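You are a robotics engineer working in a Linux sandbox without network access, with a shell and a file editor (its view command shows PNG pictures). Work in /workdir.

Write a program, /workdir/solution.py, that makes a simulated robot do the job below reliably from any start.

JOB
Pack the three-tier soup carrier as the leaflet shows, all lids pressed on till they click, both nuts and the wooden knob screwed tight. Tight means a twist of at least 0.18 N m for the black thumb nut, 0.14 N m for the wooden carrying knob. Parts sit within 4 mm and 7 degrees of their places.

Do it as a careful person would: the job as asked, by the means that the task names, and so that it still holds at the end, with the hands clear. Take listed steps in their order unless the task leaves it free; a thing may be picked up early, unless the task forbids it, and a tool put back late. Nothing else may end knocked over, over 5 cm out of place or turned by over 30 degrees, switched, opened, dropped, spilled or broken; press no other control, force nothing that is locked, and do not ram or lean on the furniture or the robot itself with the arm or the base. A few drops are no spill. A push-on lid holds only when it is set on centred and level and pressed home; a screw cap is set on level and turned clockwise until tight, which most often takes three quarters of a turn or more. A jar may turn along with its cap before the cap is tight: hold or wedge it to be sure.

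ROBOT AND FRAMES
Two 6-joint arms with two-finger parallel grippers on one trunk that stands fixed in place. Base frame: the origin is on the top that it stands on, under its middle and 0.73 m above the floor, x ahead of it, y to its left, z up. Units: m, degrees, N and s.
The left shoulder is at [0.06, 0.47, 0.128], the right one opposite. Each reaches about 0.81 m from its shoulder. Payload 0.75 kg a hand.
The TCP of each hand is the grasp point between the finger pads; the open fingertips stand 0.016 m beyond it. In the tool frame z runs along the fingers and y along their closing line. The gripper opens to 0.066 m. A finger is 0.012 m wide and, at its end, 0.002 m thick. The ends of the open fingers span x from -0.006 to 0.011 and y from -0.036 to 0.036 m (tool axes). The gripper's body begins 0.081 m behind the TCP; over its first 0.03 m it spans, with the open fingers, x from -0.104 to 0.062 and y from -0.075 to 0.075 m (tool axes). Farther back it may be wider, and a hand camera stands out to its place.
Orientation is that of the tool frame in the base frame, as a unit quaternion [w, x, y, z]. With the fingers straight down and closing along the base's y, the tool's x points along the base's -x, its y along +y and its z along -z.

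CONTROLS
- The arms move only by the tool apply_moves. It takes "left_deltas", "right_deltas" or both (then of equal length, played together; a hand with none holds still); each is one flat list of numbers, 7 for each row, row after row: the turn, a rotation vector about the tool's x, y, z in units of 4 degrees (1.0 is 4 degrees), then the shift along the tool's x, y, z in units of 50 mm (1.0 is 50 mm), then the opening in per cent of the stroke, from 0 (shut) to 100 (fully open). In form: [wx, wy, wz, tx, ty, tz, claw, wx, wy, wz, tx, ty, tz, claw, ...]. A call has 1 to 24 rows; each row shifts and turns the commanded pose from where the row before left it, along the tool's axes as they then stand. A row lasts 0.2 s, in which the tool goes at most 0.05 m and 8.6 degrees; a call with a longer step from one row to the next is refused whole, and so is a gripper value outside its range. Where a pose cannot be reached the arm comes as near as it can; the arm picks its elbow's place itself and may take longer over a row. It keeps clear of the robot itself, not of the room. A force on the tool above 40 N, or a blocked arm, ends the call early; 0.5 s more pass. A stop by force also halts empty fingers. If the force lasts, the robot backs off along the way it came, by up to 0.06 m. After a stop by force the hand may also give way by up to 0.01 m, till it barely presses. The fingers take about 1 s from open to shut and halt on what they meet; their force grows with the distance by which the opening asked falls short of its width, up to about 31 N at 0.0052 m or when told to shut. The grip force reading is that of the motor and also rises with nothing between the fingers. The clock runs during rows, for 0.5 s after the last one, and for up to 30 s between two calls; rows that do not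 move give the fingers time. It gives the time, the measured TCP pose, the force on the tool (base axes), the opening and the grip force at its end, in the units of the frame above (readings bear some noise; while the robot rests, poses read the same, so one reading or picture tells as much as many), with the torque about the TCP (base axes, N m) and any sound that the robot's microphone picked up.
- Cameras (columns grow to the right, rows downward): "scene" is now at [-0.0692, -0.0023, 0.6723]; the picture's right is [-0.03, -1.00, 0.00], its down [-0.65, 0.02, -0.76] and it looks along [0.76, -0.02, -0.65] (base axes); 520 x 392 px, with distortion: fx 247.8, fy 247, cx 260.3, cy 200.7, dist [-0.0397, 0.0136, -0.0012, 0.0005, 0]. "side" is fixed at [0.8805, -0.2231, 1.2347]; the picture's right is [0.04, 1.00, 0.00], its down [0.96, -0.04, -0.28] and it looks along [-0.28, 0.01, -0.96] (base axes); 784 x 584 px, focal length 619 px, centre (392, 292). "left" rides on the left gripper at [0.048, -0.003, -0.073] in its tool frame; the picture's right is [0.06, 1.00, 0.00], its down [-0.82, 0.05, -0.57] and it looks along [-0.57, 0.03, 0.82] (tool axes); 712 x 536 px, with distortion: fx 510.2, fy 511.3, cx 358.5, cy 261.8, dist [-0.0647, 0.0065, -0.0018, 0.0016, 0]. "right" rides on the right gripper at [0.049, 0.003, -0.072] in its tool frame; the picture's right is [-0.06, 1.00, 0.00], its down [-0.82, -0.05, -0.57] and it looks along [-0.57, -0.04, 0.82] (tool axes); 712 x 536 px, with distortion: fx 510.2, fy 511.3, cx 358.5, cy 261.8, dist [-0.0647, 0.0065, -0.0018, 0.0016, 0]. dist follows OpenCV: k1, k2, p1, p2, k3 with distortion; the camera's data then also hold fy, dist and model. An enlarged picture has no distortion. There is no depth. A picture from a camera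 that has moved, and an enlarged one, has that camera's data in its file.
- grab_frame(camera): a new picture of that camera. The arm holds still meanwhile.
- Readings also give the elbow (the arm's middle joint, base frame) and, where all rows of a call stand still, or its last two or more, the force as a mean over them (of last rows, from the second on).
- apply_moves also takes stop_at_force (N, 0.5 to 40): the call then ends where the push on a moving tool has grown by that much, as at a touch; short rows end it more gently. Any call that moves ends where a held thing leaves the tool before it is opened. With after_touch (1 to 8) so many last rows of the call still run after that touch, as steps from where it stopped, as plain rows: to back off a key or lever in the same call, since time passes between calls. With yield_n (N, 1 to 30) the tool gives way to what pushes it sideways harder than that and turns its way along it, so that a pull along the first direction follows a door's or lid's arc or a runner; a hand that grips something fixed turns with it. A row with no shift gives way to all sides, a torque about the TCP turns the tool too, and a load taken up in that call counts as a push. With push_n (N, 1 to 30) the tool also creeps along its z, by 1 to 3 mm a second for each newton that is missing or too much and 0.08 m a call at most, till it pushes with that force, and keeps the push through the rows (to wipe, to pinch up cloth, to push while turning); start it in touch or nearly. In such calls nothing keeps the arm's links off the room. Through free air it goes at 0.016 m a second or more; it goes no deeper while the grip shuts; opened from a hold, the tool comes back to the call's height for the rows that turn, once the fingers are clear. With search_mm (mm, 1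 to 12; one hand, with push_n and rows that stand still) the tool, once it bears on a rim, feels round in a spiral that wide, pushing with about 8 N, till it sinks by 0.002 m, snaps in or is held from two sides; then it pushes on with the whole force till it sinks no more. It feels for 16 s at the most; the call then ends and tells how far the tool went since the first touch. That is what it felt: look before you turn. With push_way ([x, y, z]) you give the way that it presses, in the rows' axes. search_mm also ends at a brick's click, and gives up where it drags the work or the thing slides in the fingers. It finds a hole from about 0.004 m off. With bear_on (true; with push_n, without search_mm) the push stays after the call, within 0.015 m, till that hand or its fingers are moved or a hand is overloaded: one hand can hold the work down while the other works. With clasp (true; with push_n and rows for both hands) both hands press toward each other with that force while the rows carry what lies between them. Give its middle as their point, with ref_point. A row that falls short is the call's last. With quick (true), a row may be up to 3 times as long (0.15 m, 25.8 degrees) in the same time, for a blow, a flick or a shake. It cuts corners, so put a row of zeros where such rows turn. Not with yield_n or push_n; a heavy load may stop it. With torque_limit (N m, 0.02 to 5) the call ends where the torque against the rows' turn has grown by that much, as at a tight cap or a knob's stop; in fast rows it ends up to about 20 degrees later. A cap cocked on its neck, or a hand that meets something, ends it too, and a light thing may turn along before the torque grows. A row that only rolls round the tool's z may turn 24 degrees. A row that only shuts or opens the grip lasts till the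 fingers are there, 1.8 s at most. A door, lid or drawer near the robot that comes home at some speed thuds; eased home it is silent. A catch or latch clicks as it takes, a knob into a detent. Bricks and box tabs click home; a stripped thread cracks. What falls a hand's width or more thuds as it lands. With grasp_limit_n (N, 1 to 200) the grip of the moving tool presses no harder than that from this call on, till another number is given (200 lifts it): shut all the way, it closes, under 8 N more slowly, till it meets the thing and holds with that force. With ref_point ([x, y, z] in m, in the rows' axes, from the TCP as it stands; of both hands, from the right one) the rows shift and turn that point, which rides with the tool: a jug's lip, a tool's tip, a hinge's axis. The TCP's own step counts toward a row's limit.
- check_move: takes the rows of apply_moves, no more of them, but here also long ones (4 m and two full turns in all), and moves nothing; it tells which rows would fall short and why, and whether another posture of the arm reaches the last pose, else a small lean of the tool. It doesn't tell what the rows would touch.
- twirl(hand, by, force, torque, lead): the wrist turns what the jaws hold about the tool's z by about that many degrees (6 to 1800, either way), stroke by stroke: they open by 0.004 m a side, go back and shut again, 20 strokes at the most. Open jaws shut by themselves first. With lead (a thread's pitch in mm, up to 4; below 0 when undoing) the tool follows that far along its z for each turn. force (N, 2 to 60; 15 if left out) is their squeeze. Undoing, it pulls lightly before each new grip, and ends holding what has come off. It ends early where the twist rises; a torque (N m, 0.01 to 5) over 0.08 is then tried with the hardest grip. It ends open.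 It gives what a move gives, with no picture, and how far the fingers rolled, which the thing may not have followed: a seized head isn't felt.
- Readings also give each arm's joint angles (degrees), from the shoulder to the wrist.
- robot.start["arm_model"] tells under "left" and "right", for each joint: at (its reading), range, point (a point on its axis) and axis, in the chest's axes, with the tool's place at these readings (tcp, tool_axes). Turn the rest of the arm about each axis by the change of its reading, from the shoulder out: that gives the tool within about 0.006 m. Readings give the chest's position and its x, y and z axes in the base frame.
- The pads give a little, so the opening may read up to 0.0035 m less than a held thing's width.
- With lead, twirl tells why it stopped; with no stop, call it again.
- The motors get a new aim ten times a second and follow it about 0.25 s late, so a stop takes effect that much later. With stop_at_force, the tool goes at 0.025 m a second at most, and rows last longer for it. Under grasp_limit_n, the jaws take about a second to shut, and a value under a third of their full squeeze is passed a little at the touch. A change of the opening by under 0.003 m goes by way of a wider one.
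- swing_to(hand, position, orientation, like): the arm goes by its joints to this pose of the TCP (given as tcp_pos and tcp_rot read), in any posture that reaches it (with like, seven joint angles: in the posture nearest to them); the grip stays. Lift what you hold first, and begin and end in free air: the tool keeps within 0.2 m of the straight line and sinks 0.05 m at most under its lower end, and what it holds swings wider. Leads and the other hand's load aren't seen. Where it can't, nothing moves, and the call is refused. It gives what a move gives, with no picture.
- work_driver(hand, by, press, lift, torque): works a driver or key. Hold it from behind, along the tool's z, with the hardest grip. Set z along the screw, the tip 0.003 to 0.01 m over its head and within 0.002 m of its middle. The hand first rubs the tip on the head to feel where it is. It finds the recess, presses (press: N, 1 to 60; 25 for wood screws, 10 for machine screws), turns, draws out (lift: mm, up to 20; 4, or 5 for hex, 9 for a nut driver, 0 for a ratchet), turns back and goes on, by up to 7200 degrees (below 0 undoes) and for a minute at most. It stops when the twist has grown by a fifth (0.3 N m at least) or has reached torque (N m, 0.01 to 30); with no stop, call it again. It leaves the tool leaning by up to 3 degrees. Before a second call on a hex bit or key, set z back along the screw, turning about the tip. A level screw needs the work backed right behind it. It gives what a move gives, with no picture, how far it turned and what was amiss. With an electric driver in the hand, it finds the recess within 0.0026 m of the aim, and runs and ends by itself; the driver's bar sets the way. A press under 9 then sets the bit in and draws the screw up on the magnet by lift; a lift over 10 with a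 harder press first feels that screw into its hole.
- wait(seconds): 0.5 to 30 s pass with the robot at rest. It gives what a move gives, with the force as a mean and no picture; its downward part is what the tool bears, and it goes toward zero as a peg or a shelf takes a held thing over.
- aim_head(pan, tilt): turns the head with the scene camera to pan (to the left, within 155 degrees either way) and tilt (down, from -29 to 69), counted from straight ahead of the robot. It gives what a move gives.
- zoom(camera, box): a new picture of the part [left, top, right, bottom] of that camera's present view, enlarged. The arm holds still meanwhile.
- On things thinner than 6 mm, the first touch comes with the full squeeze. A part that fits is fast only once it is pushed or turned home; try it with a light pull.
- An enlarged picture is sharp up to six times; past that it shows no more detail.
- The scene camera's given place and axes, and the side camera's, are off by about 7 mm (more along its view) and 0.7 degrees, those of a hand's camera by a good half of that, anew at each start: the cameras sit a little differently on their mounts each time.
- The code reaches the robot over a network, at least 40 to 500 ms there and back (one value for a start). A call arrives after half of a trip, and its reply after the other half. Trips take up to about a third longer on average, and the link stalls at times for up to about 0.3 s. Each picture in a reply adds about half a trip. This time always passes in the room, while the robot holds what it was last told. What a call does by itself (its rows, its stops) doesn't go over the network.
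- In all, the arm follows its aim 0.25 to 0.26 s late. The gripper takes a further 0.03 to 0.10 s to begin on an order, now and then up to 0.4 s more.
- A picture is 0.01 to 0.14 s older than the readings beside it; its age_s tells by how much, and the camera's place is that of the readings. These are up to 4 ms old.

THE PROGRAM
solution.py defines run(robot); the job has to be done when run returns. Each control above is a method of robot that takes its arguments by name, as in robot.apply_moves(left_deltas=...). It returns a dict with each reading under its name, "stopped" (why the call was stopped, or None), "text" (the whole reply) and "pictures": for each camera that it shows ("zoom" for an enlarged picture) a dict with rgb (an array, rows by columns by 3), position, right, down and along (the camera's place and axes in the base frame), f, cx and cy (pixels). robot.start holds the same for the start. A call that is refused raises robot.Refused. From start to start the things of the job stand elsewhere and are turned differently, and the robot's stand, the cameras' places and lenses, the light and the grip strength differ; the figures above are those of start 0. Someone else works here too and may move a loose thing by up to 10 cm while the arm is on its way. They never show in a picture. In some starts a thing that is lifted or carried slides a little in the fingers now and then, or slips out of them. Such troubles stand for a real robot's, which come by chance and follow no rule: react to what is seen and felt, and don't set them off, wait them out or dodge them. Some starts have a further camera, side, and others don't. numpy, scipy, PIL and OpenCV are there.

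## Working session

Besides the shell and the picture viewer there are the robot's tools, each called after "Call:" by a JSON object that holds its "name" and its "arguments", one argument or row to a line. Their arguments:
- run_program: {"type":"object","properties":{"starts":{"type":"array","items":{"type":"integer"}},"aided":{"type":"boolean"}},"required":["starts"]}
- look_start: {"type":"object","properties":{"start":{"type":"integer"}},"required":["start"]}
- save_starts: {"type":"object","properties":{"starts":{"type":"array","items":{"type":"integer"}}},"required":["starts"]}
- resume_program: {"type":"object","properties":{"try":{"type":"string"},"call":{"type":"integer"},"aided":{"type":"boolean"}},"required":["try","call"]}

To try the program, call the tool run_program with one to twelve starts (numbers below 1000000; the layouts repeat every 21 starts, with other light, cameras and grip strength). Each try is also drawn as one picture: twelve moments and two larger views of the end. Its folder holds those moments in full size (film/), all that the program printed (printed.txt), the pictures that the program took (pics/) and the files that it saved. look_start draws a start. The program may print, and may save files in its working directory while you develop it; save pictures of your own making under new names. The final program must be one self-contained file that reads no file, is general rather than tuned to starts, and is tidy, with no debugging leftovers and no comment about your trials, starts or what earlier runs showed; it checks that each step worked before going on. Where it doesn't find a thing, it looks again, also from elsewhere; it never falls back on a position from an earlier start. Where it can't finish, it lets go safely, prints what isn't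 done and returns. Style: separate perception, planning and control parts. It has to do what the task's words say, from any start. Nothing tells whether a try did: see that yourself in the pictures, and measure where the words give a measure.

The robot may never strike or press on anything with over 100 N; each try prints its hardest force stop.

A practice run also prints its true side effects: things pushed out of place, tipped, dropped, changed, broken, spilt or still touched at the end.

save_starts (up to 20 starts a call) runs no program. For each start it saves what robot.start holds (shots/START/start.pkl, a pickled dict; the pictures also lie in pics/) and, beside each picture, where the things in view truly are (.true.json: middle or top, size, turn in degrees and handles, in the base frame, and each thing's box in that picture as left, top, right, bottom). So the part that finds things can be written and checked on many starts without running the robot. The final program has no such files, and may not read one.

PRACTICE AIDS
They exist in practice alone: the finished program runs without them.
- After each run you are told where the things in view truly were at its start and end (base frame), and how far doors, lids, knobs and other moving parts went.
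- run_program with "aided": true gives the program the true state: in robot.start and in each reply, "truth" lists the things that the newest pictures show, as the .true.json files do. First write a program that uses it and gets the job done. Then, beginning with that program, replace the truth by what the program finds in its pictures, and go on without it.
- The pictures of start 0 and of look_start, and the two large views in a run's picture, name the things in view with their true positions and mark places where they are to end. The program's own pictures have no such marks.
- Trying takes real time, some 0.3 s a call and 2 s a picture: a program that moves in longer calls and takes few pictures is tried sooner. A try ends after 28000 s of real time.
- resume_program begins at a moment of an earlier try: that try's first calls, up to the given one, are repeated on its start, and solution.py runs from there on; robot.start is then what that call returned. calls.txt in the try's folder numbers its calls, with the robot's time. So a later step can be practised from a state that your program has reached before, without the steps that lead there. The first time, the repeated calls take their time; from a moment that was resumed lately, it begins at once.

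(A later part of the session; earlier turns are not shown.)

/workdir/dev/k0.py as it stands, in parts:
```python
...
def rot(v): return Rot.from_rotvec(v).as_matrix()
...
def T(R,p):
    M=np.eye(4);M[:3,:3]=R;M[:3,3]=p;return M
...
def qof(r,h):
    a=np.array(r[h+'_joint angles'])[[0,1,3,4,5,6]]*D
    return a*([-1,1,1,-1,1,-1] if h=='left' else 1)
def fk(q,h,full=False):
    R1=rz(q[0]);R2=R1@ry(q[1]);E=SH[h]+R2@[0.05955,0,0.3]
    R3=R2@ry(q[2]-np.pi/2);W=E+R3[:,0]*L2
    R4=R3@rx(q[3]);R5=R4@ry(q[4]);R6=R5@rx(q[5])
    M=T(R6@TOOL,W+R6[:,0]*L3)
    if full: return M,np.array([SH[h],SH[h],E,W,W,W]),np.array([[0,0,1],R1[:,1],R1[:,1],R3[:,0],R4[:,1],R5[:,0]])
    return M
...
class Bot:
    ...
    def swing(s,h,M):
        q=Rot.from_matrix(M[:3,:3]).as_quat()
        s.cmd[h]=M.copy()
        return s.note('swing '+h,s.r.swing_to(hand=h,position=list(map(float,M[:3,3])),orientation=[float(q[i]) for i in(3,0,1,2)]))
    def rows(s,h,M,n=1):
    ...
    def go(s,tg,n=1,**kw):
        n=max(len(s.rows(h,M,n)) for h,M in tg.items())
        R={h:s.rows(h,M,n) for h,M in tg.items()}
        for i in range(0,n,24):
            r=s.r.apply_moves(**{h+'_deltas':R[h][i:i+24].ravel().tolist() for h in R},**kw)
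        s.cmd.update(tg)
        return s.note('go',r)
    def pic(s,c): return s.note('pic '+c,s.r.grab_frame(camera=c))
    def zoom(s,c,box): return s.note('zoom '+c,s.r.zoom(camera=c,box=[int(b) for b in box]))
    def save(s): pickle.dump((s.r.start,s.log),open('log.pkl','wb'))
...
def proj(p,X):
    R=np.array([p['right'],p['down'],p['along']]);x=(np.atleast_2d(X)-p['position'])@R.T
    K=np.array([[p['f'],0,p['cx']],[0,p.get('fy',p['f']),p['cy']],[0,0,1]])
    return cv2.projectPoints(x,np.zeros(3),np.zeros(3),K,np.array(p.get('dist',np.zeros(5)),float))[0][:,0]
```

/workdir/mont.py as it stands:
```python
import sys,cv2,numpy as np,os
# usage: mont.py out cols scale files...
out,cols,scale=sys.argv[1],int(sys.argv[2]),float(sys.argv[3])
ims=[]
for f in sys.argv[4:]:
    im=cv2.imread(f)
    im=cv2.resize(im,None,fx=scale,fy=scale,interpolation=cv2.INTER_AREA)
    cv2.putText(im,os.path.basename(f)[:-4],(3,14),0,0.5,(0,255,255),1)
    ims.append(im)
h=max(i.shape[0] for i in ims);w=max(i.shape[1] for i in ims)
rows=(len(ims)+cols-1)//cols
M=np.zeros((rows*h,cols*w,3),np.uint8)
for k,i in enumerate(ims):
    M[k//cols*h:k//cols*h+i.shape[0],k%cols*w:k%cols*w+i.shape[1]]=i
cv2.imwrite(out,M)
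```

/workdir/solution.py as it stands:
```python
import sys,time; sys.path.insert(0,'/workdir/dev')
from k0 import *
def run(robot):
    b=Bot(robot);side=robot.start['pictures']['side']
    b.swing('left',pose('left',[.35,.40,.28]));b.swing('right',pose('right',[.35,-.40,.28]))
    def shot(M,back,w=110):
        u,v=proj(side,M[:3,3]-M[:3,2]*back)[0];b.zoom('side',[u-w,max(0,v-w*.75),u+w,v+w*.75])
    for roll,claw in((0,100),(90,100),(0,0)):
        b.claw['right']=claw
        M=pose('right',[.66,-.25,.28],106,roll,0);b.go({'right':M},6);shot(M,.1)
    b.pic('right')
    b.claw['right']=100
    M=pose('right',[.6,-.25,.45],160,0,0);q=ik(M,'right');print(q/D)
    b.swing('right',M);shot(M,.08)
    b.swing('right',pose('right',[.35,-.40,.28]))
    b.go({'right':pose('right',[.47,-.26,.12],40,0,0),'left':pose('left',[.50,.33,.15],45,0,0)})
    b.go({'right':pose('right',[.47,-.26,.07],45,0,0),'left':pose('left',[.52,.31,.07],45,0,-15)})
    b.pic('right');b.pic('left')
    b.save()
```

View /workdir/v/a.png

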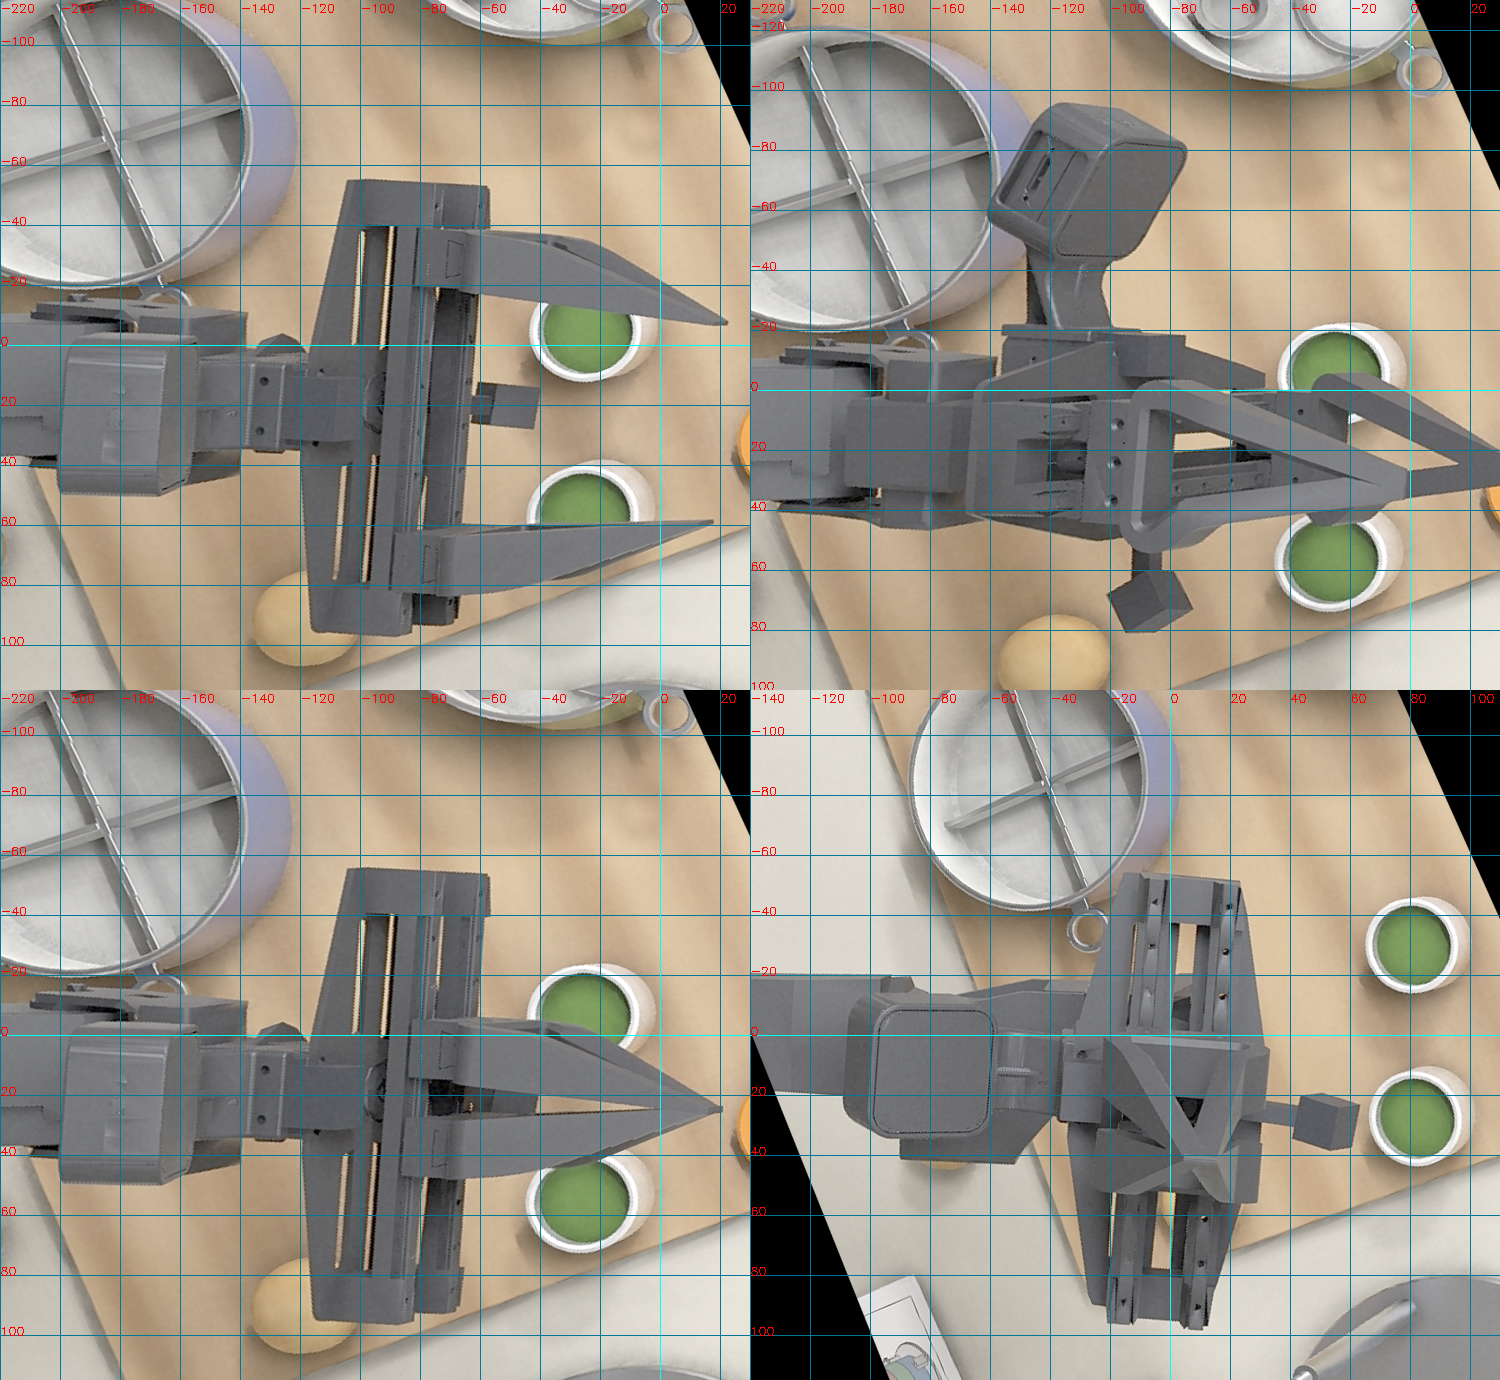

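View /workdir/v/b.png

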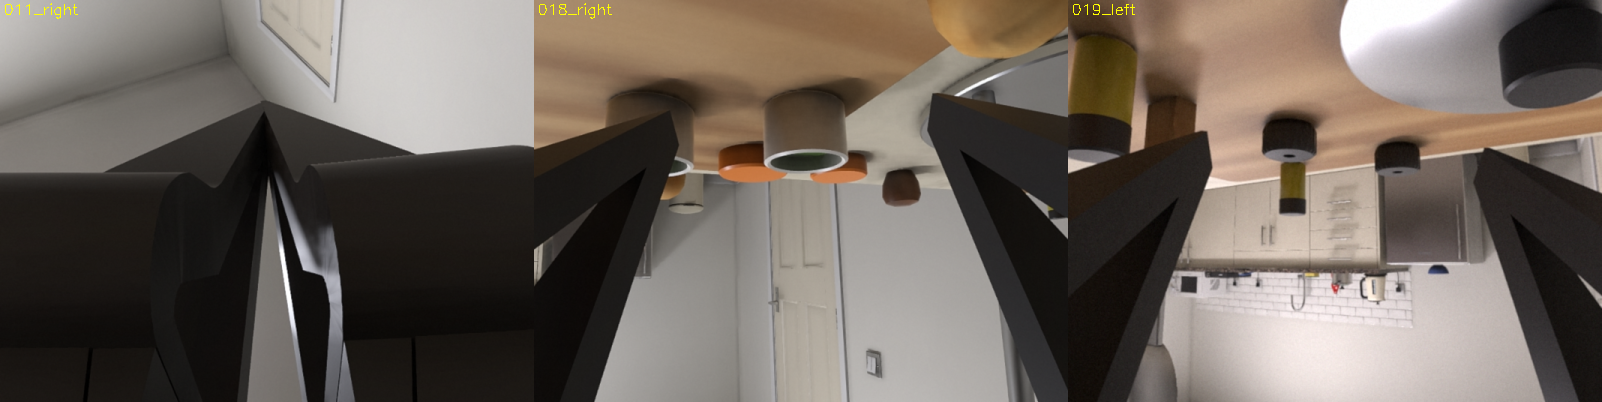

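```bash
mkdir -p /workdir/src; cd /workdir
cat > src/a_geometry.py <<'EOF'
"""Packs the three-tier soup carrier.

The file has five parts: geometry, perception, planning, control and the job.
Lengths are in metres and angles in radians; shapes are drawn in millimetres.
A pose is a 4 x 4 matrix, and a small change of one is (shift, turn) in base axes.
"""
import itertools

import cv2
import numpy as np
from scipy.spatial import ConvexHull
from scipy.spatial.transform import Rotation

MM = 0.001
DEG = np.pi / 180
UP = np.array([0.0, 0.0, 1.0])
SIDES = ("left", "right")


# =============================================================================
# Geometry: poses and solids
# =============================================================================

def norm(v):
    return np.linalg.norm(v, axis=-1)


def unit(v):
    return v / np.maximum(norm(v), 1e-12)[..., None]


def wrap(angle, period=2 * np.pi):
    return (angle + period / 2) % period - period / 2


def skew(v):
    return np.array([[0, -v[2], v[1]], [v[2], 0, -v[0]], [-v[1], v[0], 0]])


def rot_x(a):
    c, s = np.cos(a), np.sin(a)
    return np.array([[1, 0, 0], [0, c, -s], [0, s, c]])


def rot_y(a):
    c, s = np.cos(a), np.sin(a)
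    return np.array([[c, 0, s], [0, 1, 0], [-s, 0, c]])


def rot_z(a):
    c, s = np.cos(a), np.sin(a)
    return np.array([[c, -s, 0], [s, c, 0], [0, 0, 1]])


def rotation(vector):
    return cv2.Rodrigues(np.asarray(vector, float))[0]


def rotation_vector(matrix):
    return Rotation.from_matrix(matrix).as_rotvec()


def make_pose(position=(0, 0, 0), axes=None):
    pose = np.eye(4)
    pose[:3, 3] = position
    if axes is not None:
        pose[:3, :3] = axes
    return pose


def inverse(pose):
    return make_pose(-pose[:3, :3].T @ pose[:3, 3], pose[:3, :3].T)


def apply(pose, points):
    return np.asarray(points, float) @ pose[:3, :3].T + pose[:3, 3]


def shifted(pose, shift):
    return make_pose(pose[:3, 3] + shift, pose[:3, :3])


def changed(pose, change):
    return make_pose(pose[:3, 3] + change[:3], rotation(change[3:]) @ pose[:3, :3])


def difference(pose, origin):
    """The change that takes origin to pose."""
    return np.r_[pose[:3, 3] - origin[:3, 3], rotation_vector(pose[:3, :3] @ origin[:3, :3].T)]


def lever(arm):
    """Maps a change of one pose to that of another, fixed to it at the end of arm."""
    matrix = np.eye(6)
    matrix[:3, 3:] = -skew(arm)
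    return matrix


def yaw_of(pose):
    return np.arctan2(pose[1, 0], pose[0, 0])


def tilt_of(pose):
    return np.arccos(np.clip(pose[2, 2], -1, 1))


def along_line(a, b, step):
    count = max(int(norm(b - a) / step), 1)
    return a + (np.arange(count)[:, None] + 0.5) / count * (b - a)


class Lathe:
    """A solid of revolution about z; its (radius, height) profile runs anticlockwise."""

    def __init__(self, profile, at=(0, 0)):
        self.profile = np.array(profile, float) * MM
        self.at = np.array([*at, 0.0]) * MM
        self.spans = np.roll(self.profile, -1, 0) - self.profile
        self.normals = unit(self.spans[:, ::-1] * [1, -1])
        radius, heights = self.profile[:, 0].max(), self.profile[:, 1]
        self.low = self.at + [-radius, -radius, heights.min()]
        self.high = self.at + [radius, radius, heights.max()]

    def edges(self, eye, step):
        """Yields points and tangents of the outlines and creases seen from eye."""
        eye = eye - self.at
        reach, bearing = np.hypot(eye[0], eye[1]), np.arctan2(eye[1], eye[0])
        for i, (r, z) in enumerate(self.profile):
            before, after = self.normals[i - 1], self.normals[i]
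            if r > 0:
                a = np.linspace(0, 2 * np.pi, max(int(2 * np.pi * r / step), 12), endpoint=False)
                out = reach * np.cos(a - bearing) - r
                seen = [n[0] * out + n[1] * (eye[2] - z) > 0 for n in (before, after)]
                convex = before[0] * after[1] > before[1] * after[0]
                a = a[(seen[0] ^ seen[1]) & convex | seen[0] & seen[1] & (before @ after < 0.75)]
                c, s = np.cos(a), np.sin(a)
                yield np.c_[r * c, r * s, z + 0 * a] + self.at, np.c_[-s, c, 0 * a]
            if after[0] > 0.01:
                grazing = (r - after[1] * (eye[2] - z) / after[0]) / max(reach, 1e-9)
                if abs(grazing) < 1:
                    for a in bearing + np.arccos(grazing) * np.array([1, -1]):
                        plane = np.array([[np.cos(a), np.sin(a), 0], UP])
                        start, span = self.profile[i] @ plane + self.at, self.spans[i] @ plane
                        points = along_line(start, start + span, step)
                        yield points, np.tile(unit(span), (len(points), 1))

    def hides(self, eye, points):
        """Tells for each point whether its line to the eye cuts the solid."""
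        p, d = (points - self.at)[:, None], (eye - points)[:, None]
        (r, z), (dr, dz) = self.profile.T, self.spans.T
        flat = np.abs(dz) < 1e-9
        slope = dr / np.where(flat, 1, dz)
        r0, r1 = r + slope * (p[..., 2] - z), slope * d[..., 2]
        dd, pd, pp = (np.sum(u[..., :2] * v[..., :2], -1) for u, v in ((d, d), (p, d), (p, p)))
        a, b, c = dd - r1 * r1, pd - r0 * r1, pp - r0 * r0
        with np.errstate(invalid="ignore", divide="ignore"):
            t = (z - p[..., 2]) / d[..., 2]
            share = (np.sqrt(pp + t * (2 * pd + t * dd)) - r) / dr
            cut = flat & (t > 0) & (t < 1) & (share >= 0) & (share <= 1)
            root = np.sqrt(b * b - a * c)
            for t in ((-b - root) / a, (-b + root) / a):
                share = (p[..., 2] + t * d[..., 2] - z) / dz
                cut |= ~flat & (t > 0) & (t < 1) & (share >= 0) & (share <= 1)
        return cut.any(1)

    def distance(self, points):
        """Signed distance of each point from the surface."""
        p = points - self.at
        p = np.c_[norm(p[:, :2]), p[:, 2]][:, None] - self.profile
        share = np.clip(np.sum(p * self.spans, -1) / np.sum(self.spans ** 2, -1), 0, 1)
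        gaps = norm(p - share[..., None] * self.spans)
        on_axis = self.profile[:, 0] + np.abs(self.spans[:, 0]) == 0
        share = p[..., 1] / (self.spans[:, 1] + 1e-15)
        crossings = (share >= 0) & (share < 1) & (share * self.spans[:, 0] > p[..., 0])
        return gaps[:, ~on_axis].min(1) * (1 - 2 * (crossings.sum(1) % 2))


class Hull:
    """The convex solid around some corners."""

    def __init__(self, corners):
        self.corners = np.array(corners, float) * MM
        self.low, self.high = self.corners.min(0), self.corners.max(0)
        hull = ConvexHull(self.corners)
        self.planes = np.unique(hull.equations.round(7), axis=0)
        ends, faces = [], []
        for i, (triangle, neighbours) in enumerate(zip(hull.simplices, hull.neighbors)):
            for k, j in enumerate(neighbours):
                if i < j and hull.equations[i, :3] @ hull.equations[j, :3] < 0.99999:
                    ends.append(self.corners[np.delete(triangle, k)])
                    faces.append(hull.equations[[i, j]])
        self.ends, self.faces = np.array(ends), np.array(faces)
        self.sharp = np.sum(self.faces[:, 0, :3] * self.faces[:, 1, :3], 1) < 0.75

    def edges(self, eye, step):
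        seen = (self.faces @ np.r_[eye, 1] > 0).sum(1)
        for a, b in self.ends[(seen == 1) | (seen == 2) & self.sharp]:
            points = along_line(a, b, step)
            yield points, np.tile(unit(b - a), (len(points), 1))

    def hides(self, eye, points, margin=0.0):
        start = points @ self.planes[:, :3].T + self.planes[:, 3] - margin
        rate = (eye - points) @ self.planes[:, :3].T + 1e-15
        t = -start / rate
        return np.where(rate < 0, t, 0).max(1, initial=0) < np.where(rate > 0, t, 1).min(1, initial=1)

    def distance(self, points):
        return (points @ self.planes[:, :3].T + self.planes[:, 3]).max(1)


def box(xs, ys, zs):
    return Hull(list(itertools.product(xs, ys, zs)))


def tube(inner, outer, bottom, top, at=(0, 0)):
    return Lathe([(inner, bottom), (outer, bottom), (outer, top), (inner, top)], at)


class Shape:
    """A union of solids."""

    def __init__(self, *solids):
        self.solids = solids
        self.low = np.min([s.low for s in solids], 0)
        self.high = np.max([s.high for s in solids], 0)
        self.middle = (self.low + self.high) / 2
        self.radius = norm(self.high - self.low) / 2

    def edges(self, pose, eye, step):
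        pieces = [e for s in self.solids for e in s.edges(apply(inverse(pose), eye), step)]
        points, tangents = (np.vstack(column) for column in zip(*pieces))
        return apply(pose, points), tangents @ pose[:3, :3].T

    def hides(self, pose, eye, points, **margin):
        back = inverse(pose)
        eye, points = apply(back, eye), apply(back, points)
        rays = unit(points - eye)
        hidden = np.zeros(len(points), bool)

        def near(thing):
            middle = (thing.low + thing.high) / 2 - eye
            size = norm(thing.high - thing.low) / 2 + 2 * sum(margin.values())
            return (middle @ middle - (rays @ middle) ** 2 < size ** 2) & ~hidden

        if near(self).any():
            for solid in self.solids:
                test = near(solid)
                if test.any():
                    hidden[test] = solid.hides(eye, points[test] - 0.6 * MM * rays[test], **margin)
        return hidden

    def distance(self, pose, points, limit):
        """The least distance of the points from the shape, or limit if they are farther off."""
        points = apply(inverse(pose), points)
        points = points[np.all((points > self.low - limit) & (points < self.high + limit), 1)]
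        least = limit
        for solid in self.solids if len(points) else ():
            near = points[np.all((points > solid.low - limit) & (points < solid.high + limit), 1)]
            if len(near):
                least = min(least, solid.distance(near).min())
        return least
EOF
cat > dev/vis.py <<'EOF'
import sys;sys.path.insert(0,'/workdir/src');sys.path.insert(0,'/workdir/dev')
from a_geometry import *
import pickle,k0
class View:
    def __init__(s,p):
        s.rgb=p['rgb'];s.f=np.array([p['f'],p.get('fy',p['f'])]);s.c=np.array([p['cx'],p['cy']])-CO;s.dist=np.array(p.get('dist',np.zeros(5)))
        u,_,v=np.linalg.svd(np.c_[p['right'],p['down'],p['along']]);s.pose=make_pose(p['position'],u@v);s.read=s.pose.copy()
        im=cv2.GaussianBlur(s.rgb.astype('f4'),(0,0),.8)@np.array([[.33,.34,.33],[.8,-.8,0],[.35,.35,-.7]],'f4').T
        s.gx=cv2.Sobel(im,-1,1,0,scale=1/8);s.gy=cv2.Sobel(im,-1,0,1,scale=1/8);s.size=np.array(s.rgb.shape[1::-1]);s.mask=None
    def project(s,X):
        x=apply(inverse(s.pose),X);n=x[:,:2]/np.maximum(x[:,2:],1e-3);n=np.clip(n,-1.6,1.6);r2=(n*n).sum(1,keepdims=True);k1,k2,p1,p2,k3=s.dist;pp=np.array([p2,p1])
        return (n*(1+r2*(k1+r2*(k2+r2*k3))+2*(n@pp)[:,None])+r2*pp)*s.f+s.c
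    def strength(s,gx,gy,n):
        a=gx*n[...,0,None]+gy*n[...,1,None];b=gy*n[...,0,None]-gx*n[...,1,None]
        return np.sqrt((a*a).sum(-1)),np.sqrt((b*b).sum(-1))
    def peaks(s,uv,n,L):
        t=np.arange(-L-1,L+1.01,.5);P=(uv[:,None]+t[None,:,None]*n[:,None]).astype('f4')
        g,b=s.strength(*[cv2.remap(G,P,None,cv2.INTER_CUBIC) for G in(s.gx,s.gy)],n[:,None].astype('f4'))
        l,m,r=g[:,:-2],g[:,1:-1],g[:,2:];w=np.maximum(m-1.5*b[:,1:-1]-.5,0)*((m>l)&(m>=r));w=w/(w+3)
        pos=t[1:-1]+.25*(l-r)/np.minimum(l+r-2*m,-1e-6)
        k=np.argsort(-w,1)[:,:4];return np.take_along_axis(pos,k,1),np.take_along_axis(w,k,1)
    def maps(s):
        if not hasattr(s,'_m'):
            s._m=[]
            for a in np.arange(12)*np.pi/12:
                g,b=s.strength(s.gx,s.gy,np.array([np.cos(a),np.sin(a)],'f4'));w=np.maximum(g-1.5*b-.5,0);s._m.append(cv2.GaussianBlur(w/(w+3),(0,0),1))
        return s._m
CO=0.5
def samples(v,parts,i,px=4):
    sh,pose=parts[i][:2];eye=v.pose[:3,3]
    d=norm(apply(pose,sh.middle)-eye)
    X,t=sh.edges(pose,eye,px*d/v.f[0]);uv=v.project(X)
    ok=np.all((uv>3)&(uv<v.size-4),1)&((X-eye)@v.pose[:3,2]>.02);X,t,uv=X[ok],t[ok],uv[ok]
    ok=np.ones(len(X),bool)
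    for p in parts: ok&=~p[0].hides(p[1],eye,X)
    if v.mask is not None: ok&=~v.mask[uv[:,1].astype(int),uv[:,0].astype(int)]
    X,t,uv=X[ok],t[ok],uv[ok]
    Jp=np.stack([(v.project(X+e*1e-5)-uv)/1e-5 for e in np.eye(3)],-1)
    tt=unit(np.einsum('nij,nj->ni',Jp,t));n=tt[:,::-1]*[1,-1]
    return X,uv,n,np.einsum('ni,nij->nj',n,Jp)
def draw(v,parts,k=2,box=None):
    im=cv2.resize((255*(v.rgb[:,:,::-1]/255.)**.7).astype('u1'),None,fx=k,fy=k,interpolation=cv2.INTER_CUBIC)
    for i in range(len(parts)):
        for u in samples(v,parts,i,3)[1]: 
            x,y=((u+.5)*k).astype(int);im[y,x]=(0,255,0) if im[y,x].mean()<200 else (255,0,0)
    if box is not None: im=im[max(0,int(box[1]*k)):int(box[3]*k),max(0,int(box[0]*k)):int(box[2]*k)]
    return im
def em(J,pos,w,H0,g0,sig):
    d=np.zeros(J.shape[1])
    for sg in sig:
        e=pos-(J@d)[:,None];r=w*np.exp(-e*e/2/sg**2);r/=r.sum(1,keepdims=True)+.15
        W=r.sum(1);H=(J.T*W)@J/sg**2;d=np.linalg.solve(H+H0,J.T@(r*pos).sum(1)/sg**2+g0)
    return d,W,(r*e).sum(1)/(W+1e-9),H
def fitcam(v,parts,Ls=(10,5,3)):
    for L in Ls:
        S=[samples(v,parts,i) for i in range(len(parts))];X,uv,n,g=[np.vstack(c) for c in zip(*S)]
        pos,w=v.peaks(uv,n,L);J=-np.c_[g,np.cross(X-v.pose[:3,3],g)]
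        H0=np.diag([1/.01**2]*3+[1/.05**2]*3)
        d,W,e,H=em(J,pos,w,H0,-H0@difference(v.pose,v.read),np.geomspace(L/2,.7,14));v.pose=changed(v.pose,d)
    v.H=H;return W.mean(),np.sqrt((W*e*e).sum()/W.sum()),len(W)
def coarse(v,parts,R=60):
    M=[np.pad(m,R) for m in v.maps()];best=(-1,);p0=v.pose
    for roll in np.arange(-6,6.1,1.)*DEG:
        v.pose=p0@make_pose(axes=rot_z(roll))
        S=[samples(v,parts,i,7) for i in range(len(parts))];X,uv,n,g=[np.vstack(c) for c in zip(*S)]
        acc=0
        for (x,y),b in zip(uv.round().astype(int),(np.arctan2(n[:,1],n[:,0])*12/np.pi).round().astype(int)%12): acc=acc+M[b][y:y+2*R+1,x:x+2*R+1]
        y,x=np.unravel_index(acc.argmax(),acc.shape)
        if acc.max()/len(uv)>best[0]:
            c=uv.mean(0);a=unit(np.r_[(c-v.c)/v.f,1]);b=unit(np.r_[(c+[x-R,y-R]-v.c)/v.f,1])
            best=(acc.max()/len(uv),v.pose@make_pose(axes=rotation(np.cross(b,a))))
    v.pose=best[1]
def tin(*inner):
    return Shape(Lathe([(0,0),(60,0),(60,50),(57.5,50),(57.5,3),(0,3)]),tube(7.4,10.5,40,44,(74,0)),tube(7.4,10.5,40,44,(-74,0)),*inner)
SHP={'carrier frame':Shape(tube(0,86,0,5),*[tube(0,r,a,b,(x,0)) for x in(74,-74) for r,a,b in((5,5,175),(3,175,187))]),
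'blue tin':tin(),'green tin':tin(),'red soup tin':tin(tube(0,57.5,3,33)),
'chutney pot':Shape(Lathe([(0,0),(21,0),(21,29.4),(18,29.4),(18,22),(0,22)])),
'chutney lid':Shape(Lathe([(0,0),(24.3,0),(24.3,13.5),(23,15),(0,15)])),
'oil phial':Shape(tube(0,9.7,0,28),tube(0,10,28,38)),
'carrier yoke':Shape(box((-88,88),(-12,12),(0,4)),tube(0,3,4,18),tube(0,4.4,3.9,4.01,(74,0)),tube(0,4.4,3.9,4.01,(-74,0))),
'mini roll':Shape(Lathe([(0,0),(17,0),(19.5,6),(19.5,14),(16,23),(9,28.5),(0,30)]))}
def truthparts(*Ts):
    U={(t['name'],tuple(t['centre'])):t for T in Ts for t in T}
    return [[SHP[t['name']],make_pose([*t['centre'][:2],t['foot_top_z'][0]],rot_z(t['yaw']*DEG)),t['name']] for t in U.values() if t['name'] in SHP and t['tilt']==0]
def fingermask(views):
    m=np.percentile([v.rgb.max(2) for v in views],80,axis=0)<85
    return cv2.dilate(m.astype('u1'),np.ones((11,11)))>0
EOF
cat > dev/cal1.py <<'EOF'
from vis import *
out={}
for run in('004_start0','004_start7'):
    st,log=pickle.load(open(f'/workdir/runs/{run}/log.pkl','rb'));parts=truthparts(st['truth'])
    for h in SIDES:
        V=[]
        for l in log:
            if l['tag']=='go': r=l['r']
            if l['tag']=='pic '+h: V.append(View(l['r']['pictures'][h]));V[-1].q=k0.qof(r,h)
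        m=fingermask(V)
        for v in V:
            v.mask=m;coarse(v,parts);s=fitcam(v,parts,(14,10,5,3))
            M=k0.fk(v.q,h);Mt=v.pose@inverse(v.read)@M;d=difference(Mt,M)
            print(run[-1],h[0],(v.q/DEG).round().astype(int),np.round(s,2)[:2],(d[:3]*1e3).round(1),(d[3:]/DEG).round(1))
            out.setdefault((run,h),[]).append((v.q,v.read,v.pose,s,v.H))
pickle.dump(out,open('/workdir/dev/cal1.pkl','wb'))
EOF
time python3 dev/cal1.py
```

```text
0 l [-22 -11  94   0  99   0] [0.6  0.68] [ -4.8 -10.6  -6.3] [-1.8 -3.1 -2.8]
0 l [-43   8  71   0 102   0] [0.59 0.64] [ -9.1  -5.9 -10.5] [-4.  -1.9 -2.7]
0 l [-33  16  75   0 100 -40] [0.52 0.72] [-3.9 -9.3 -9.2] [-3.  -1.5 -2.5]
0 l [ -7  18  63   0 100  80] [0.54 0.72] [-2.6 -0.  -8.3] [-2.4 -3.8 -2.8]
0 l [-15  18  71   0  83 130] [0.52 0.73] [ 0.2 -2.9 -3.3] [-1.5 -3.1 -2.6]
0 l [-19  14  76   0  63 170] [0.58 0.7 ] [ 3.5 -2.4  0.9] [-1.  -2.7 -2.2]
0 l [-22  17  77   0  42 170] [0.59 0.64] [ 5.4 -5.8  5.9] [ 0.9 -2.6 -1.6]
0 l [-19  22  66 -14  73 157] [0.58 0.64] [ 2.  -0.5 -3.4] [-2.3 -3.4 -1.2]
0 l [-3 10 97  0 75 60] [0.56 0.76] [-1.5 -0.  -5.2] [-1.6 -3.4 -2. ]
0 l [-27 -22 135   0  53   0] [0.45 0.77] [-3.5 -8.6 -3.4] [-1.5 -3.2 -1.4]
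0 l [-35   9  82   0  80 -90] [0.59 0.63] [-1.9 -9.9 -7.3] [-2.  -2.6 -2.5]
0 l [ -30   16   72    0   74 -140] [0.59 0.63] [  7.3 -10.7  -3.4] [-0.6 -1.1 -2.1]
0 l [-26  16  71  18  70 151] [0.56 0.74] [-2.8 -0.6 -0.1] [-1.7 -3.1 -3.3]
0 l [-23  11  68 -14  90 -65] [0.6  0.69] [ -4.  -14.8  -3.6] [-0.9 -4.4 -1.9]
0 l [-22 -11  93   0  99   0] [0.58 0.7 ] [ -5.4 -11.3  -4.9] [-1.7 -3.  -2.7]
0 r [ 22 -11  94   0  99   0] [0.62 0.63] [5.7 0.9 2. ] [-3.3 -1.7 -3. ]
0 r [ 43   8  70   0 102   0] [0.63 0.6 ] [ 5.5  4.5 -0.4] [-2.3 -2.6 -3.1]
0 r [ 33  16  75   0 100  40] [0.59 0.61] [7.6 0.4 1.7] [-3.2 -2.2 -2.5]
0 r [  7  18  63   0 100 -80] [0.64 0.61] [0.7 7.1 2.6] [-4.  -0.9 -3.1]
0 r [  15   18   70    0   84 -130] [0.66 0.58] [-3.4  5.3  0.9] [-3.1 -1.2 -2.5]
0 r [  19   13   76    0   63 -170] [0.65 0.57] [-6.3  3.5  0.1] [-2.  -1.3 -2.2]
0 r [  22   17   77    0   42 -170] [0.69 0.54] [-9.4  5.1 -3.3] [-0.7 -1.5 -1.3]
0 r [  19   22   66   15   72 -157] [0.67 0.57] [-6.3  4.3 -0.7] [-3.1 -0.5 -2.6]
0 r [  3   9  97   0  75 -60] [0.55 0.66] [2.6 4.6 3.9] [-4.  -0.6 -1.6]
0 r [ 26 -22 135   0  53   0] [0.53 0.67] [4.8 2.4 3.2] [-2.5 -1.5 -1.2]
0 r [34  9 82  0 80 89] [0.59 0.64] [ 4.2 -2.3  1.5] [-2.2 -1.9 -2.5]
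0 r [ 30  16  72   0  73 140] [0.63 0.57] [-1.5 -2.3  0.7] [-1.8 -1.4 -2.5]
0 r [  26   16   71  -18   70 -150] [0.62 0.62] [-5.1  5.7  2.9] [-1.8 -2.4 -2.1]
0 r [23 11 67 14 90 65] [0.64 0.62] [ 3.7 -1.7 -1.5] [-2.8 -0.5 -3.1]
0 r [ 22 -11  93   0  99   0] [0.62 0.64] [5.9 0.8 1.8] [-3.3 -1.7 -3. ]
7 l [-22 -11  93   0  99   0] [0.67 0.63] [-7.9 -2.5  4.6] [-4.4  1.9  1.7]
7 l [-43   9  70   0 102   0] [0.58 0.68] [-7.1  4.3  0.1] [-3.6  3.2  1.1]
7 l [-33  16  74   0 100 -40] [0.65 0.68] [-6.8 -3.5  5. ] [-3.8  2.7  2.3]
7 l [ -6  18  63   0 100  80] [0.62 0.62] [-0.3  3.3  4.8] [-4.   0.5  1.4]
7 l [-15  18  71   0  83 130] [0.61 0.66] [5.8 0.2 6.4] [-3.4  1.1  2.1]
7 l [-19  14  76   0  63 170] [0.65 0.6 ] [ 4.9 -1.8  8.5] [-3.8  1.1  2.3]
7 l [-22  17  77   0  43 170] [0.46 0.58] [ 18.6   7.9 -15.7] [-7.5  3.2  1.7]
7 l [-19  22  66 -14  73 157] [0.6  0.66] [5.5 1.3 9.5] [-3.8  1.2  2.2]
7 l [-3 10 97  0 75 60] [0.52 0.7 ] [-0.8  3.2 10.8] [-3.4  1.   3.5]
7 l [-26 -21 135   0  53   0] [0.55 0.67] [-6.2 -0.5  2.5] [-4.3  2.2  3.9]
7 l [-34   9  82   0  80 -90] [0.64 0.62] [-4.9 -7.6  4.5] [-3.6  2.6  2.5]
7 l [ -30   16   72    0   73 -140] [0.68 0.58] [-0.8 -6.7  5.6] [-3.7  1.6  2.1]
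7 l [-26  16  71  18  70 151] [0.66 0.59] [4.3 0.4 2.9] [-4.2  1.8  2.3]
7 l [-23  11  67 -14  90 -65] [0.68 0.56] [-6.  -3.7  7.7] [-4.6  1.7  1.2]
7 l [-22 -11  93   0  99   0] [0.67 0.63] [-7.7 -2.4  4.9] [-4.4  1.9  1.7]
7 r [ 22 -11  93   0  99   0] [0.62 0.59] [-4.8  9.5  2. ] [ 2.2  0.6 -4.5]
7 r [ 43   8  71   0 102   0] [0.6  0.66] [-7.6  6.3  2.1] [ 1.6  1.5 -4.1]
7 r [ 33  16  74   0 100  40] [0.58 0.67] [-1.7  9.8  0.2] [ 1.5  0.9 -4.2]
7 r [  7  18  63   0 100 -80] [0.6  0.65] [-8.   2.1  0.8] [ 2.2 -0.8 -4.6]
7 r [  15   18   70    0   83 -130] [0.59 0.71] [-4.7 -4.2 -0.8] [ 3.4 -0.4 -4.4]
7 r [  19   13   76    0   63 -170] [0.59 0.65] [ 2.  -8.7  1.4] [ 5.1  1.1 -4.1]
7 r [  22   17   77    0   42 -170] [0.66 0.63] [-0.5 -8.4  2.5] [ 4.9  1.  -3.5]
7 r [  19   22   66   15   73 -157] [0.62 0.65] [-0.7 -5.7  2.5] [ 3.3  0.9 -4.3]
7 r [  3   9  97   0  75 -60] [0.48 0.69] [-4.2  2.8  2.7] [ 2.5  0.6 -5.4]
7 r [ 26 -21 134   0  53  -1] [0.55 0.62] [-3.9  7.4  1.6] [ 2.9  0.9 -5.4]
7 r [34  9 82  0 80 90] [0.58 0.63] [3.6 6.  2.2] [ 2.7  1.9 -4.6]
7 r [ 30  16  72   0  73 140] [0.59 0.63] [ 5.3 -0.7  2.8] [ 3.7  2.  -4.1]
7 r [  26   16   71  -18   70 -150] [0.6  0.63] [-2.1 -7.1 -0. ] [ 4.9 -0.1 -3.9]
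7 r [23 11 67 14 90 65] [0.64 0.53] [2.  5.6 4.5] [ 2.9  1.7 -3.6]
7 r [ 22 -11  93   0  99   0] [0.63 0.59] [-4.5 10.1  2.3] [ 2.3  0.4 -4.6]
real	0m31.148s
user	0m30.735s
sys	0m0.572s
```

```bash
cd /workdir; cat > dev/cal2.py <<'EOF'
from vis import *
from scipy.optimize import least_squares
np.set_printoptions(precision=2,suppress=True,linewidth=200)
out=pickle.load(open('/workdir/dev/cal1.pkl','rb'))
def torques(q,h):
    M,P,A=k0.fk(q,h,True)
    ms=[(0.8,(P[1]*.3+P[2]*.7),2),(0.85,(P[2]*.4+P[3]*.6),3),(0.95,apply(M,[-.012,0,-.13]),6)]
    t=np.zeros(6)
    for m,c,n in ms: t[:n]+=np.sum(np.cross(c-P[:n],-9.81*m*UP)*A[:n],1)
    return t
def model(x,q,read,h):
    t=torques(q,h)
    M=k0.fk(q+x[:6]*DEG+x[6:12]*DEG*t+x[24:30]*DEG*q+x[30:36]*DEG*np.tanh(t/.02),h)
    B=make_pose(k0.SH[h]+x[12:15]*MM,rotation(x[15:18]*DEG))@make_pose(-k0.SH[h])
    M=B@M
    M=changed(M,np.r_[0,0,0,x[36:39]*DEG])
    return M@inverse(k0.fk(q,h))@read@make_pose(x[18:21]*MM,rotation(x[21:24]*DEG))
names=dict(off=range(6),flex=range(7,11),baset=range(12,15),baser=range(15,18),cam=range(18,24),scale=range(24,30),lash=range(33,36),wrot=range(36,39))
for use in(['off','cam'],['off','cam','flex'],['off','cam','flex','baset','baser'],['off','cam','flex','baset','baser','lash'],['off','cam','flex','wrot'],['off','cam','flex','wrot','lash'],['off','cam','flex','wrot','lash','baset','baser'],['off','cam','flex','wrot','lash','scale']):
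    print(use);idx=sum([list(names[u]) for u in use],[])
    for (run,h),Dt in out.items():
        Dt=[d for d in Dt if d[3][0]>.47]
        def full(y): x=np.zeros(39);x[idx]=y;return x
        def err(y):
            E=[]
            for q,read,true,s,H in Dt:
                X=inverse(read)@k0.fk(q,h);E.append(difference(true@X,model(full(y),q,read,h)@X)/[MM,MM,MM,DEG,DEG,DEG])
            return np.array(E)
        y=least_squares(lambda y:np.r_[(err(y)*[1,1,1,4,4,4]).ravel(),y*.03],np.zeros(len(idx)),loss='soft_l1').x
        print('  ',run[-1],h[0],err(y).std(0),*([full(y)[list(names[u])] for u in use] if use[-1]=='lash' else []))
EOF
python3 dev/cal2.py
```

```text
['off', 'cam']
   0 l [2.61 2.61 2.93 0.68 0.66 0.18]
   0 r [0.82 0.78 1.13 0.24 0.28 0.11]
   7 l [0.7  0.75 2.26 0.32 0.22 0.11]
   7 r [1.05 1.07 0.99 0.26 0.4  0.19]
['off', 'cam', 'flex']
   0 l [2.5  2.74 2.64 0.7  0.66 0.17]
   0 r [0.77 0.79 1.03 0.24 0.29 0.11]
   7 l [0.74 0.74 2.24 0.32 0.21 0.11]
   7 r [1.11 1.07 0.81 0.26 0.39 0.19]
['off', 'cam', 'flex', 'baset', 'baser']
   0 l [2.17 2.4  1.34 0.55 0.64 0.21]
   0 r [0.52 0.51 0.73 0.22 0.13 0.05]
   7 l [0.75 0.7  1.92 0.28 0.23 0.11]
   7 r [0.86 0.89 0.75 0.25 0.38 0.19]
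['off', 'cam', 'flex', 'baset', 'baser', 'lash']
   0 l [2.15 2.38 1.34 0.55 0.65 0.2 ] [ 0.38  0.24  1.11 -2.02 -2.77 -8.33] [ 7.84 -7.86  7.12 -0.64 -6.49  9.54] [-0.06 -0.63 -1.54  1.11] [-16.41   2.98   0.93] [1.33 0.76 0.36] [-0.03  0.04 -0.1 ]
   0 r [0.51 0.5  0.73 0.22 0.13 0.04] [ 0.49 -1.39 -0.82 -3.32 -0.3  -4.06] [ 5.99  7.66 -2.14  0.21 -4.34  6.25] [ 0.04  0.3  -0.71 -0.8 ] [ 0.77  4.89 -4.12] [-0.71  0.56  0.48] [-0.   -0.01  0.04]
   7 l [0.74 0.68 1.92 0.28 0.23 0.11] [ 0.77 -0.9   0.8  -4.69  0.67  5.39] [-3.36 -2.5  -7.29  0.15  3.14 -5.29] [-0.01 -0.36 -0.24 -1.17] [ 0.26  1.85 -3.13] [0.84 0.93 0.77] [-0.01  0.07  0.03]
   7 r [0.84 0.92 0.76 0.25 0.39 0.19] [-0.44  0.17  0.64  2.7   0.11  3.97] [ 6.54 -0.2  -1.11  0.18 -0.16 -0.35] [ 0.01 -0.34  0.75  0.22] [-2.68 -1.95 -2.92] [-0.1  -0.12 -0.42] [-0.04 -0.03  0.03]
['off', 'cam', 'flex', 'wrot']
   0 l [2.47 2.69 2.18 0.57 0.7  0.18]
   0 r [0.76 0.62 1.   0.23 0.15 0.08]
   7 l [0.72 0.76 2.24 0.33 0.18 0.11]
   7 r [1.11 1.03 0.82 0.23 0.36 0.18]
['off', 'cam', 'flex', 'wrot', 'lash']
   0 l [2.5  2.8  2.15 0.56 0.68 0.18] [-0.32 -2.5   9.84 -1.08 -2.95 10.17] [-9.37 -6.63  6.04 -0.3   3.69 -3.72] [ 0.13 -1.85 -1.1   2.8 ] [-0.77 -0.26  2.8 ] [ 0.3   0.05 -0.16]
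   0 r [0.72 0.63 1.01 0.22 0.16 0.07] [ 1.61 -0.46 -2.31 -3.28 -0.95  2.06] [ 2.1   6.01  0.52  0.24 -0.71  1.03] [ 0.03  0.66  0.66 -0.55] [-0.57  0.21 -0.9 ] [-0.11 -0.01  0.08]
   7 l [0.72 0.75 2.24 0.33 0.18 0.1 ] [ 1.52 -0.32 -0.72 -4.26  0.23  9.95] [-7.09 -3.36 -4.2   0.24  5.51 -8.51] [ 0.02  0.11  0.74 -0.2 ] [-0.01  0.31  0.54] [-0.03  0.03  0.02]
   7 r [1.12 1.02 0.82 0.23 0.36 0.18] [-0.78 -0.31  1.78  2.38  0.33  7.09] [ 3.77 -1.2  -0.03  0.17  1.85 -3.43] [ 0.02 -0.47  1.49  0.37] [ 0.49 -0.4  -0.65] [ 0.02  0.01 -0.  ]
['off', 'cam', 'flex', 'wrot', 'lash', 'baset', 'baser']
   0 l [2.08 1.92 1.32 0.46 0.67 0.26]
   0 r [0.4  0.53 0.75 0.23 0.12 0.05]
   7 l [0.7  0.75 1.75 0.3  0.19 0.1 ]
   7 r [0.79 0.88 0.79 0.24 0.36 0.18]
['off', 'cam', 'flex', 'wrot', 'lash', 'scale']
   0 l [2.24 2.42 1.81 0.59 0.73 0.19]
   0 r [0.62 0.64 0.99 0.21 0.15 0.09]
   7 l [0.78 0.79 2.06 0.31 0.14 0.11]
   7 r [0.95 0.95 0.76 0.23 0.37 0.14]
```

```bash
cd /workdir; cat > solution.py <<'EOF'
import sys,time; sys.path.insert(0,'/workdir/dev')
from k0 import *
def run(robot):
    b=Bot(robot)
    b.swing('left',pose('left',[.35,.40,.28]));b.swing('right',pose('right',[.35,-.40,.28]))
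    Tg=dict(knob=(.683,-.028,.015,.03),socket=(.582,-.05,.02,.03),rodR=(.51,-.124,.175,.03),rodL=(.51,.024,.175,.03),green=(.63,-.45,.035,.075),blue=(.445,-.41,.035,.075),pot=(.59,-.21,.02,.055),roll=(.441,-.202,.024,.035),
      nut=(.60,.235,.016,.03),phial=(.505,.239,.028,.035),slid=(.555,.355,.02,.07),spoon=(.544,.217,.083,.085),yoke=(.467,.143,.02,.085),red=(.372,.348,.035,.075))
    def look(h,*names):
        p=b.pic(h)['pictures'][h]
        for n in names:
            X=np.array(Tg[n][:3]);e=rot(np.array([-2.3,-2.9 if h=='left' else -1.4,-2.4])*D)
            u,v=proj(p,p['position']+e.T@(X-p['position']))[0];w=min(260,max(60,Tg[n][3]*510/np.linalg.norm(X-p['position'])+10))
            u=np.clip(u,w*1.328,711-w*1.328);v=np.clip(v,w,535-w)
            b.zoom(h,[u-w*1.328,v-w,u+w*1.328,v+w]);b.log[-1]['name']=n
    R=lambda *a:pose('right',a[:3],*a[3:]);L=lambda *a:pose('left',a[:3],*a[3:])
    for r,rn,l,ln in [
      (R(.36,-.42,.17,0,0,0),['blue','green'],L(.31,.38,.18,0,0,0),['red']),
      (R(.56,-.45,.16,0,0,0),['green'],L(.42,.28,.2,0,0,0),['phial','nut']),
      (R(.66,-.45,.19,35,-170,0),['green'],L(.52,.33,.2,8,-60,0),['yoke','spoon']),
      (R(.60,-.33,.12,10,110,0),['green'],L(.56,.22,.24,35,170,0),['yoke','spoon']),
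      (R(.58,-.30,.12,5,-60,0),['pot','socket','knob'],L(.62,.06,.25,62,170,0),['socket']),
      (R(.62,-.10,.26,62,-170,0),['socket'],L(.48,.1,.22,35,0,0),['rodL','rodR']),
      (R(.45,-.19,.21,35,0,0),['rodR','rodL'],L(.37,.2,.2,10,0,0),['yoke']),
      (R(.35,-.27,.15,25,0,0),['roll'],L(.36,.21,.11,40,0,30),['spoon','yoke']),
      (R(.38,-.27,.065,42,0,0),['roll','pot','socket','knob'],L(.42,.45,.15,30,0,0),['slid']),
      (R(.30,-.42,.12,25,0,0),['blue'],L(.46,.44,.055,42,0,-30),['slid','nut','phial','yoke']),
      (R(.30,-.44,.075,42,0,0),['blue'],L(.40,.48,.2,20,0,0),[])]:
        b.go({'right':r,'left':l});look('right',*rn);look('left',*ln)
    b.save()
EOF
```

```text
(no output)
```

Call:
{"name": "run_program", "arguments": {
  "starts": [0]
}}

```text
start 0: the program ran to its end; ended at 73 s after 72 calls; force stops 0; side effects: none; picture: runs/006_start0/film.png
truly, at the start (base frame, m): carrier frame middle [0.51, -0.05, 0.093], turned 90.0 degrees; blue tin middle [0.445, -0.41, 0.034], turned 90.0 degrees; green tin middle [0.63, -0.45, 0.034], turned -112.0 degrees; red soup tin middle [0.372, 0.348, 0.034], turned -65.0 degrees; mini roll middle [0.371, -0.11, 0.015], turned -133.0 degrees; mini roll middle [0.441, -0.202, 0.024], turned 17.0 degrees; mini roll middle [0.715, -0.258, 0.015], turned 21.0 degrees; mini roll middle [0.326, -0.276, 0.015], turned 127.0 degrees; chutney pot middle [0.582, -0.276, 0.024], turned -179.0 degrees; oil phial middle [0.667, 0.199, 0.028], turned 148.0 degrees; chutney pot middle [0.555, -0.204, 0.024], turned 90.0 degrees; oil phial middle [0.505, 0.239, 0.028], turned 171.0 degrees; carrier yoke middle [0.467, 0.143, 0.026], turned 180.0 degrees; carrier spoon middle [0.544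, 0.217, 0.083], turned 90.0 degrees; chutney lid middle [0.664, -0.118, 0.008], turned 25.0 degrees; chutney lid middle [0.64, -0.203, 0.017], turned 90.0 degrees
truly, at the end (base frame, m): carrier frame middle [0.51, -0.05, 0.093], turned 90.0 degrees; blue tin middle [0.445, -0.41, 0.034], turned 90.0 degrees; green tin middle [0.63, -0.45, 0.034], turned -112.0 degrees; red soup tin middle [0.372, 0.348, 0.034], turned -65.0 degrees; mini roll middle [0.371, -0.11, 0.015], turned -133.0 degrees; mini roll middle [0.441, -0.202, 0.024], turned 17.0 degrees; mini roll middle [0.715, -0.258, 0.015], turned 21.0 degrees; mini roll middle [0.326, -0.276, 0.015], turned 127.0 degrees; chutney pot middle [0.582, -0.276, 0.024], turned -179.0 degrees; oil phial middle [0.667, 0.199, 0.028], turned 148.0 degrees; chutney pot middle [0.555, -0.204, 0.024], turned 90.0 degrees; oil phial middle [0.505, 0.239, 0.028], turned 171.0 degrees; carrier yoke middle [0.467, 0.143, 0.026], turned 180.0 degrees; carrier spoon middle [0.544, 0.217, 0.083], turned 90.0 degrees; chutney lid middle [0.664, -0.118, 0.008], turned 25.0 degrees; chutney lid middle [0.64, -0.203, 0.017], turned 90.0 degrees
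```

```bash
cd /workdir; cd $(ls -d runs/* | tail -1)/pics; python3 /workdir/mont.py /workdir/v/b.png 6 .4 $(ls *_zoom.png)
```

```text
(no output)
```

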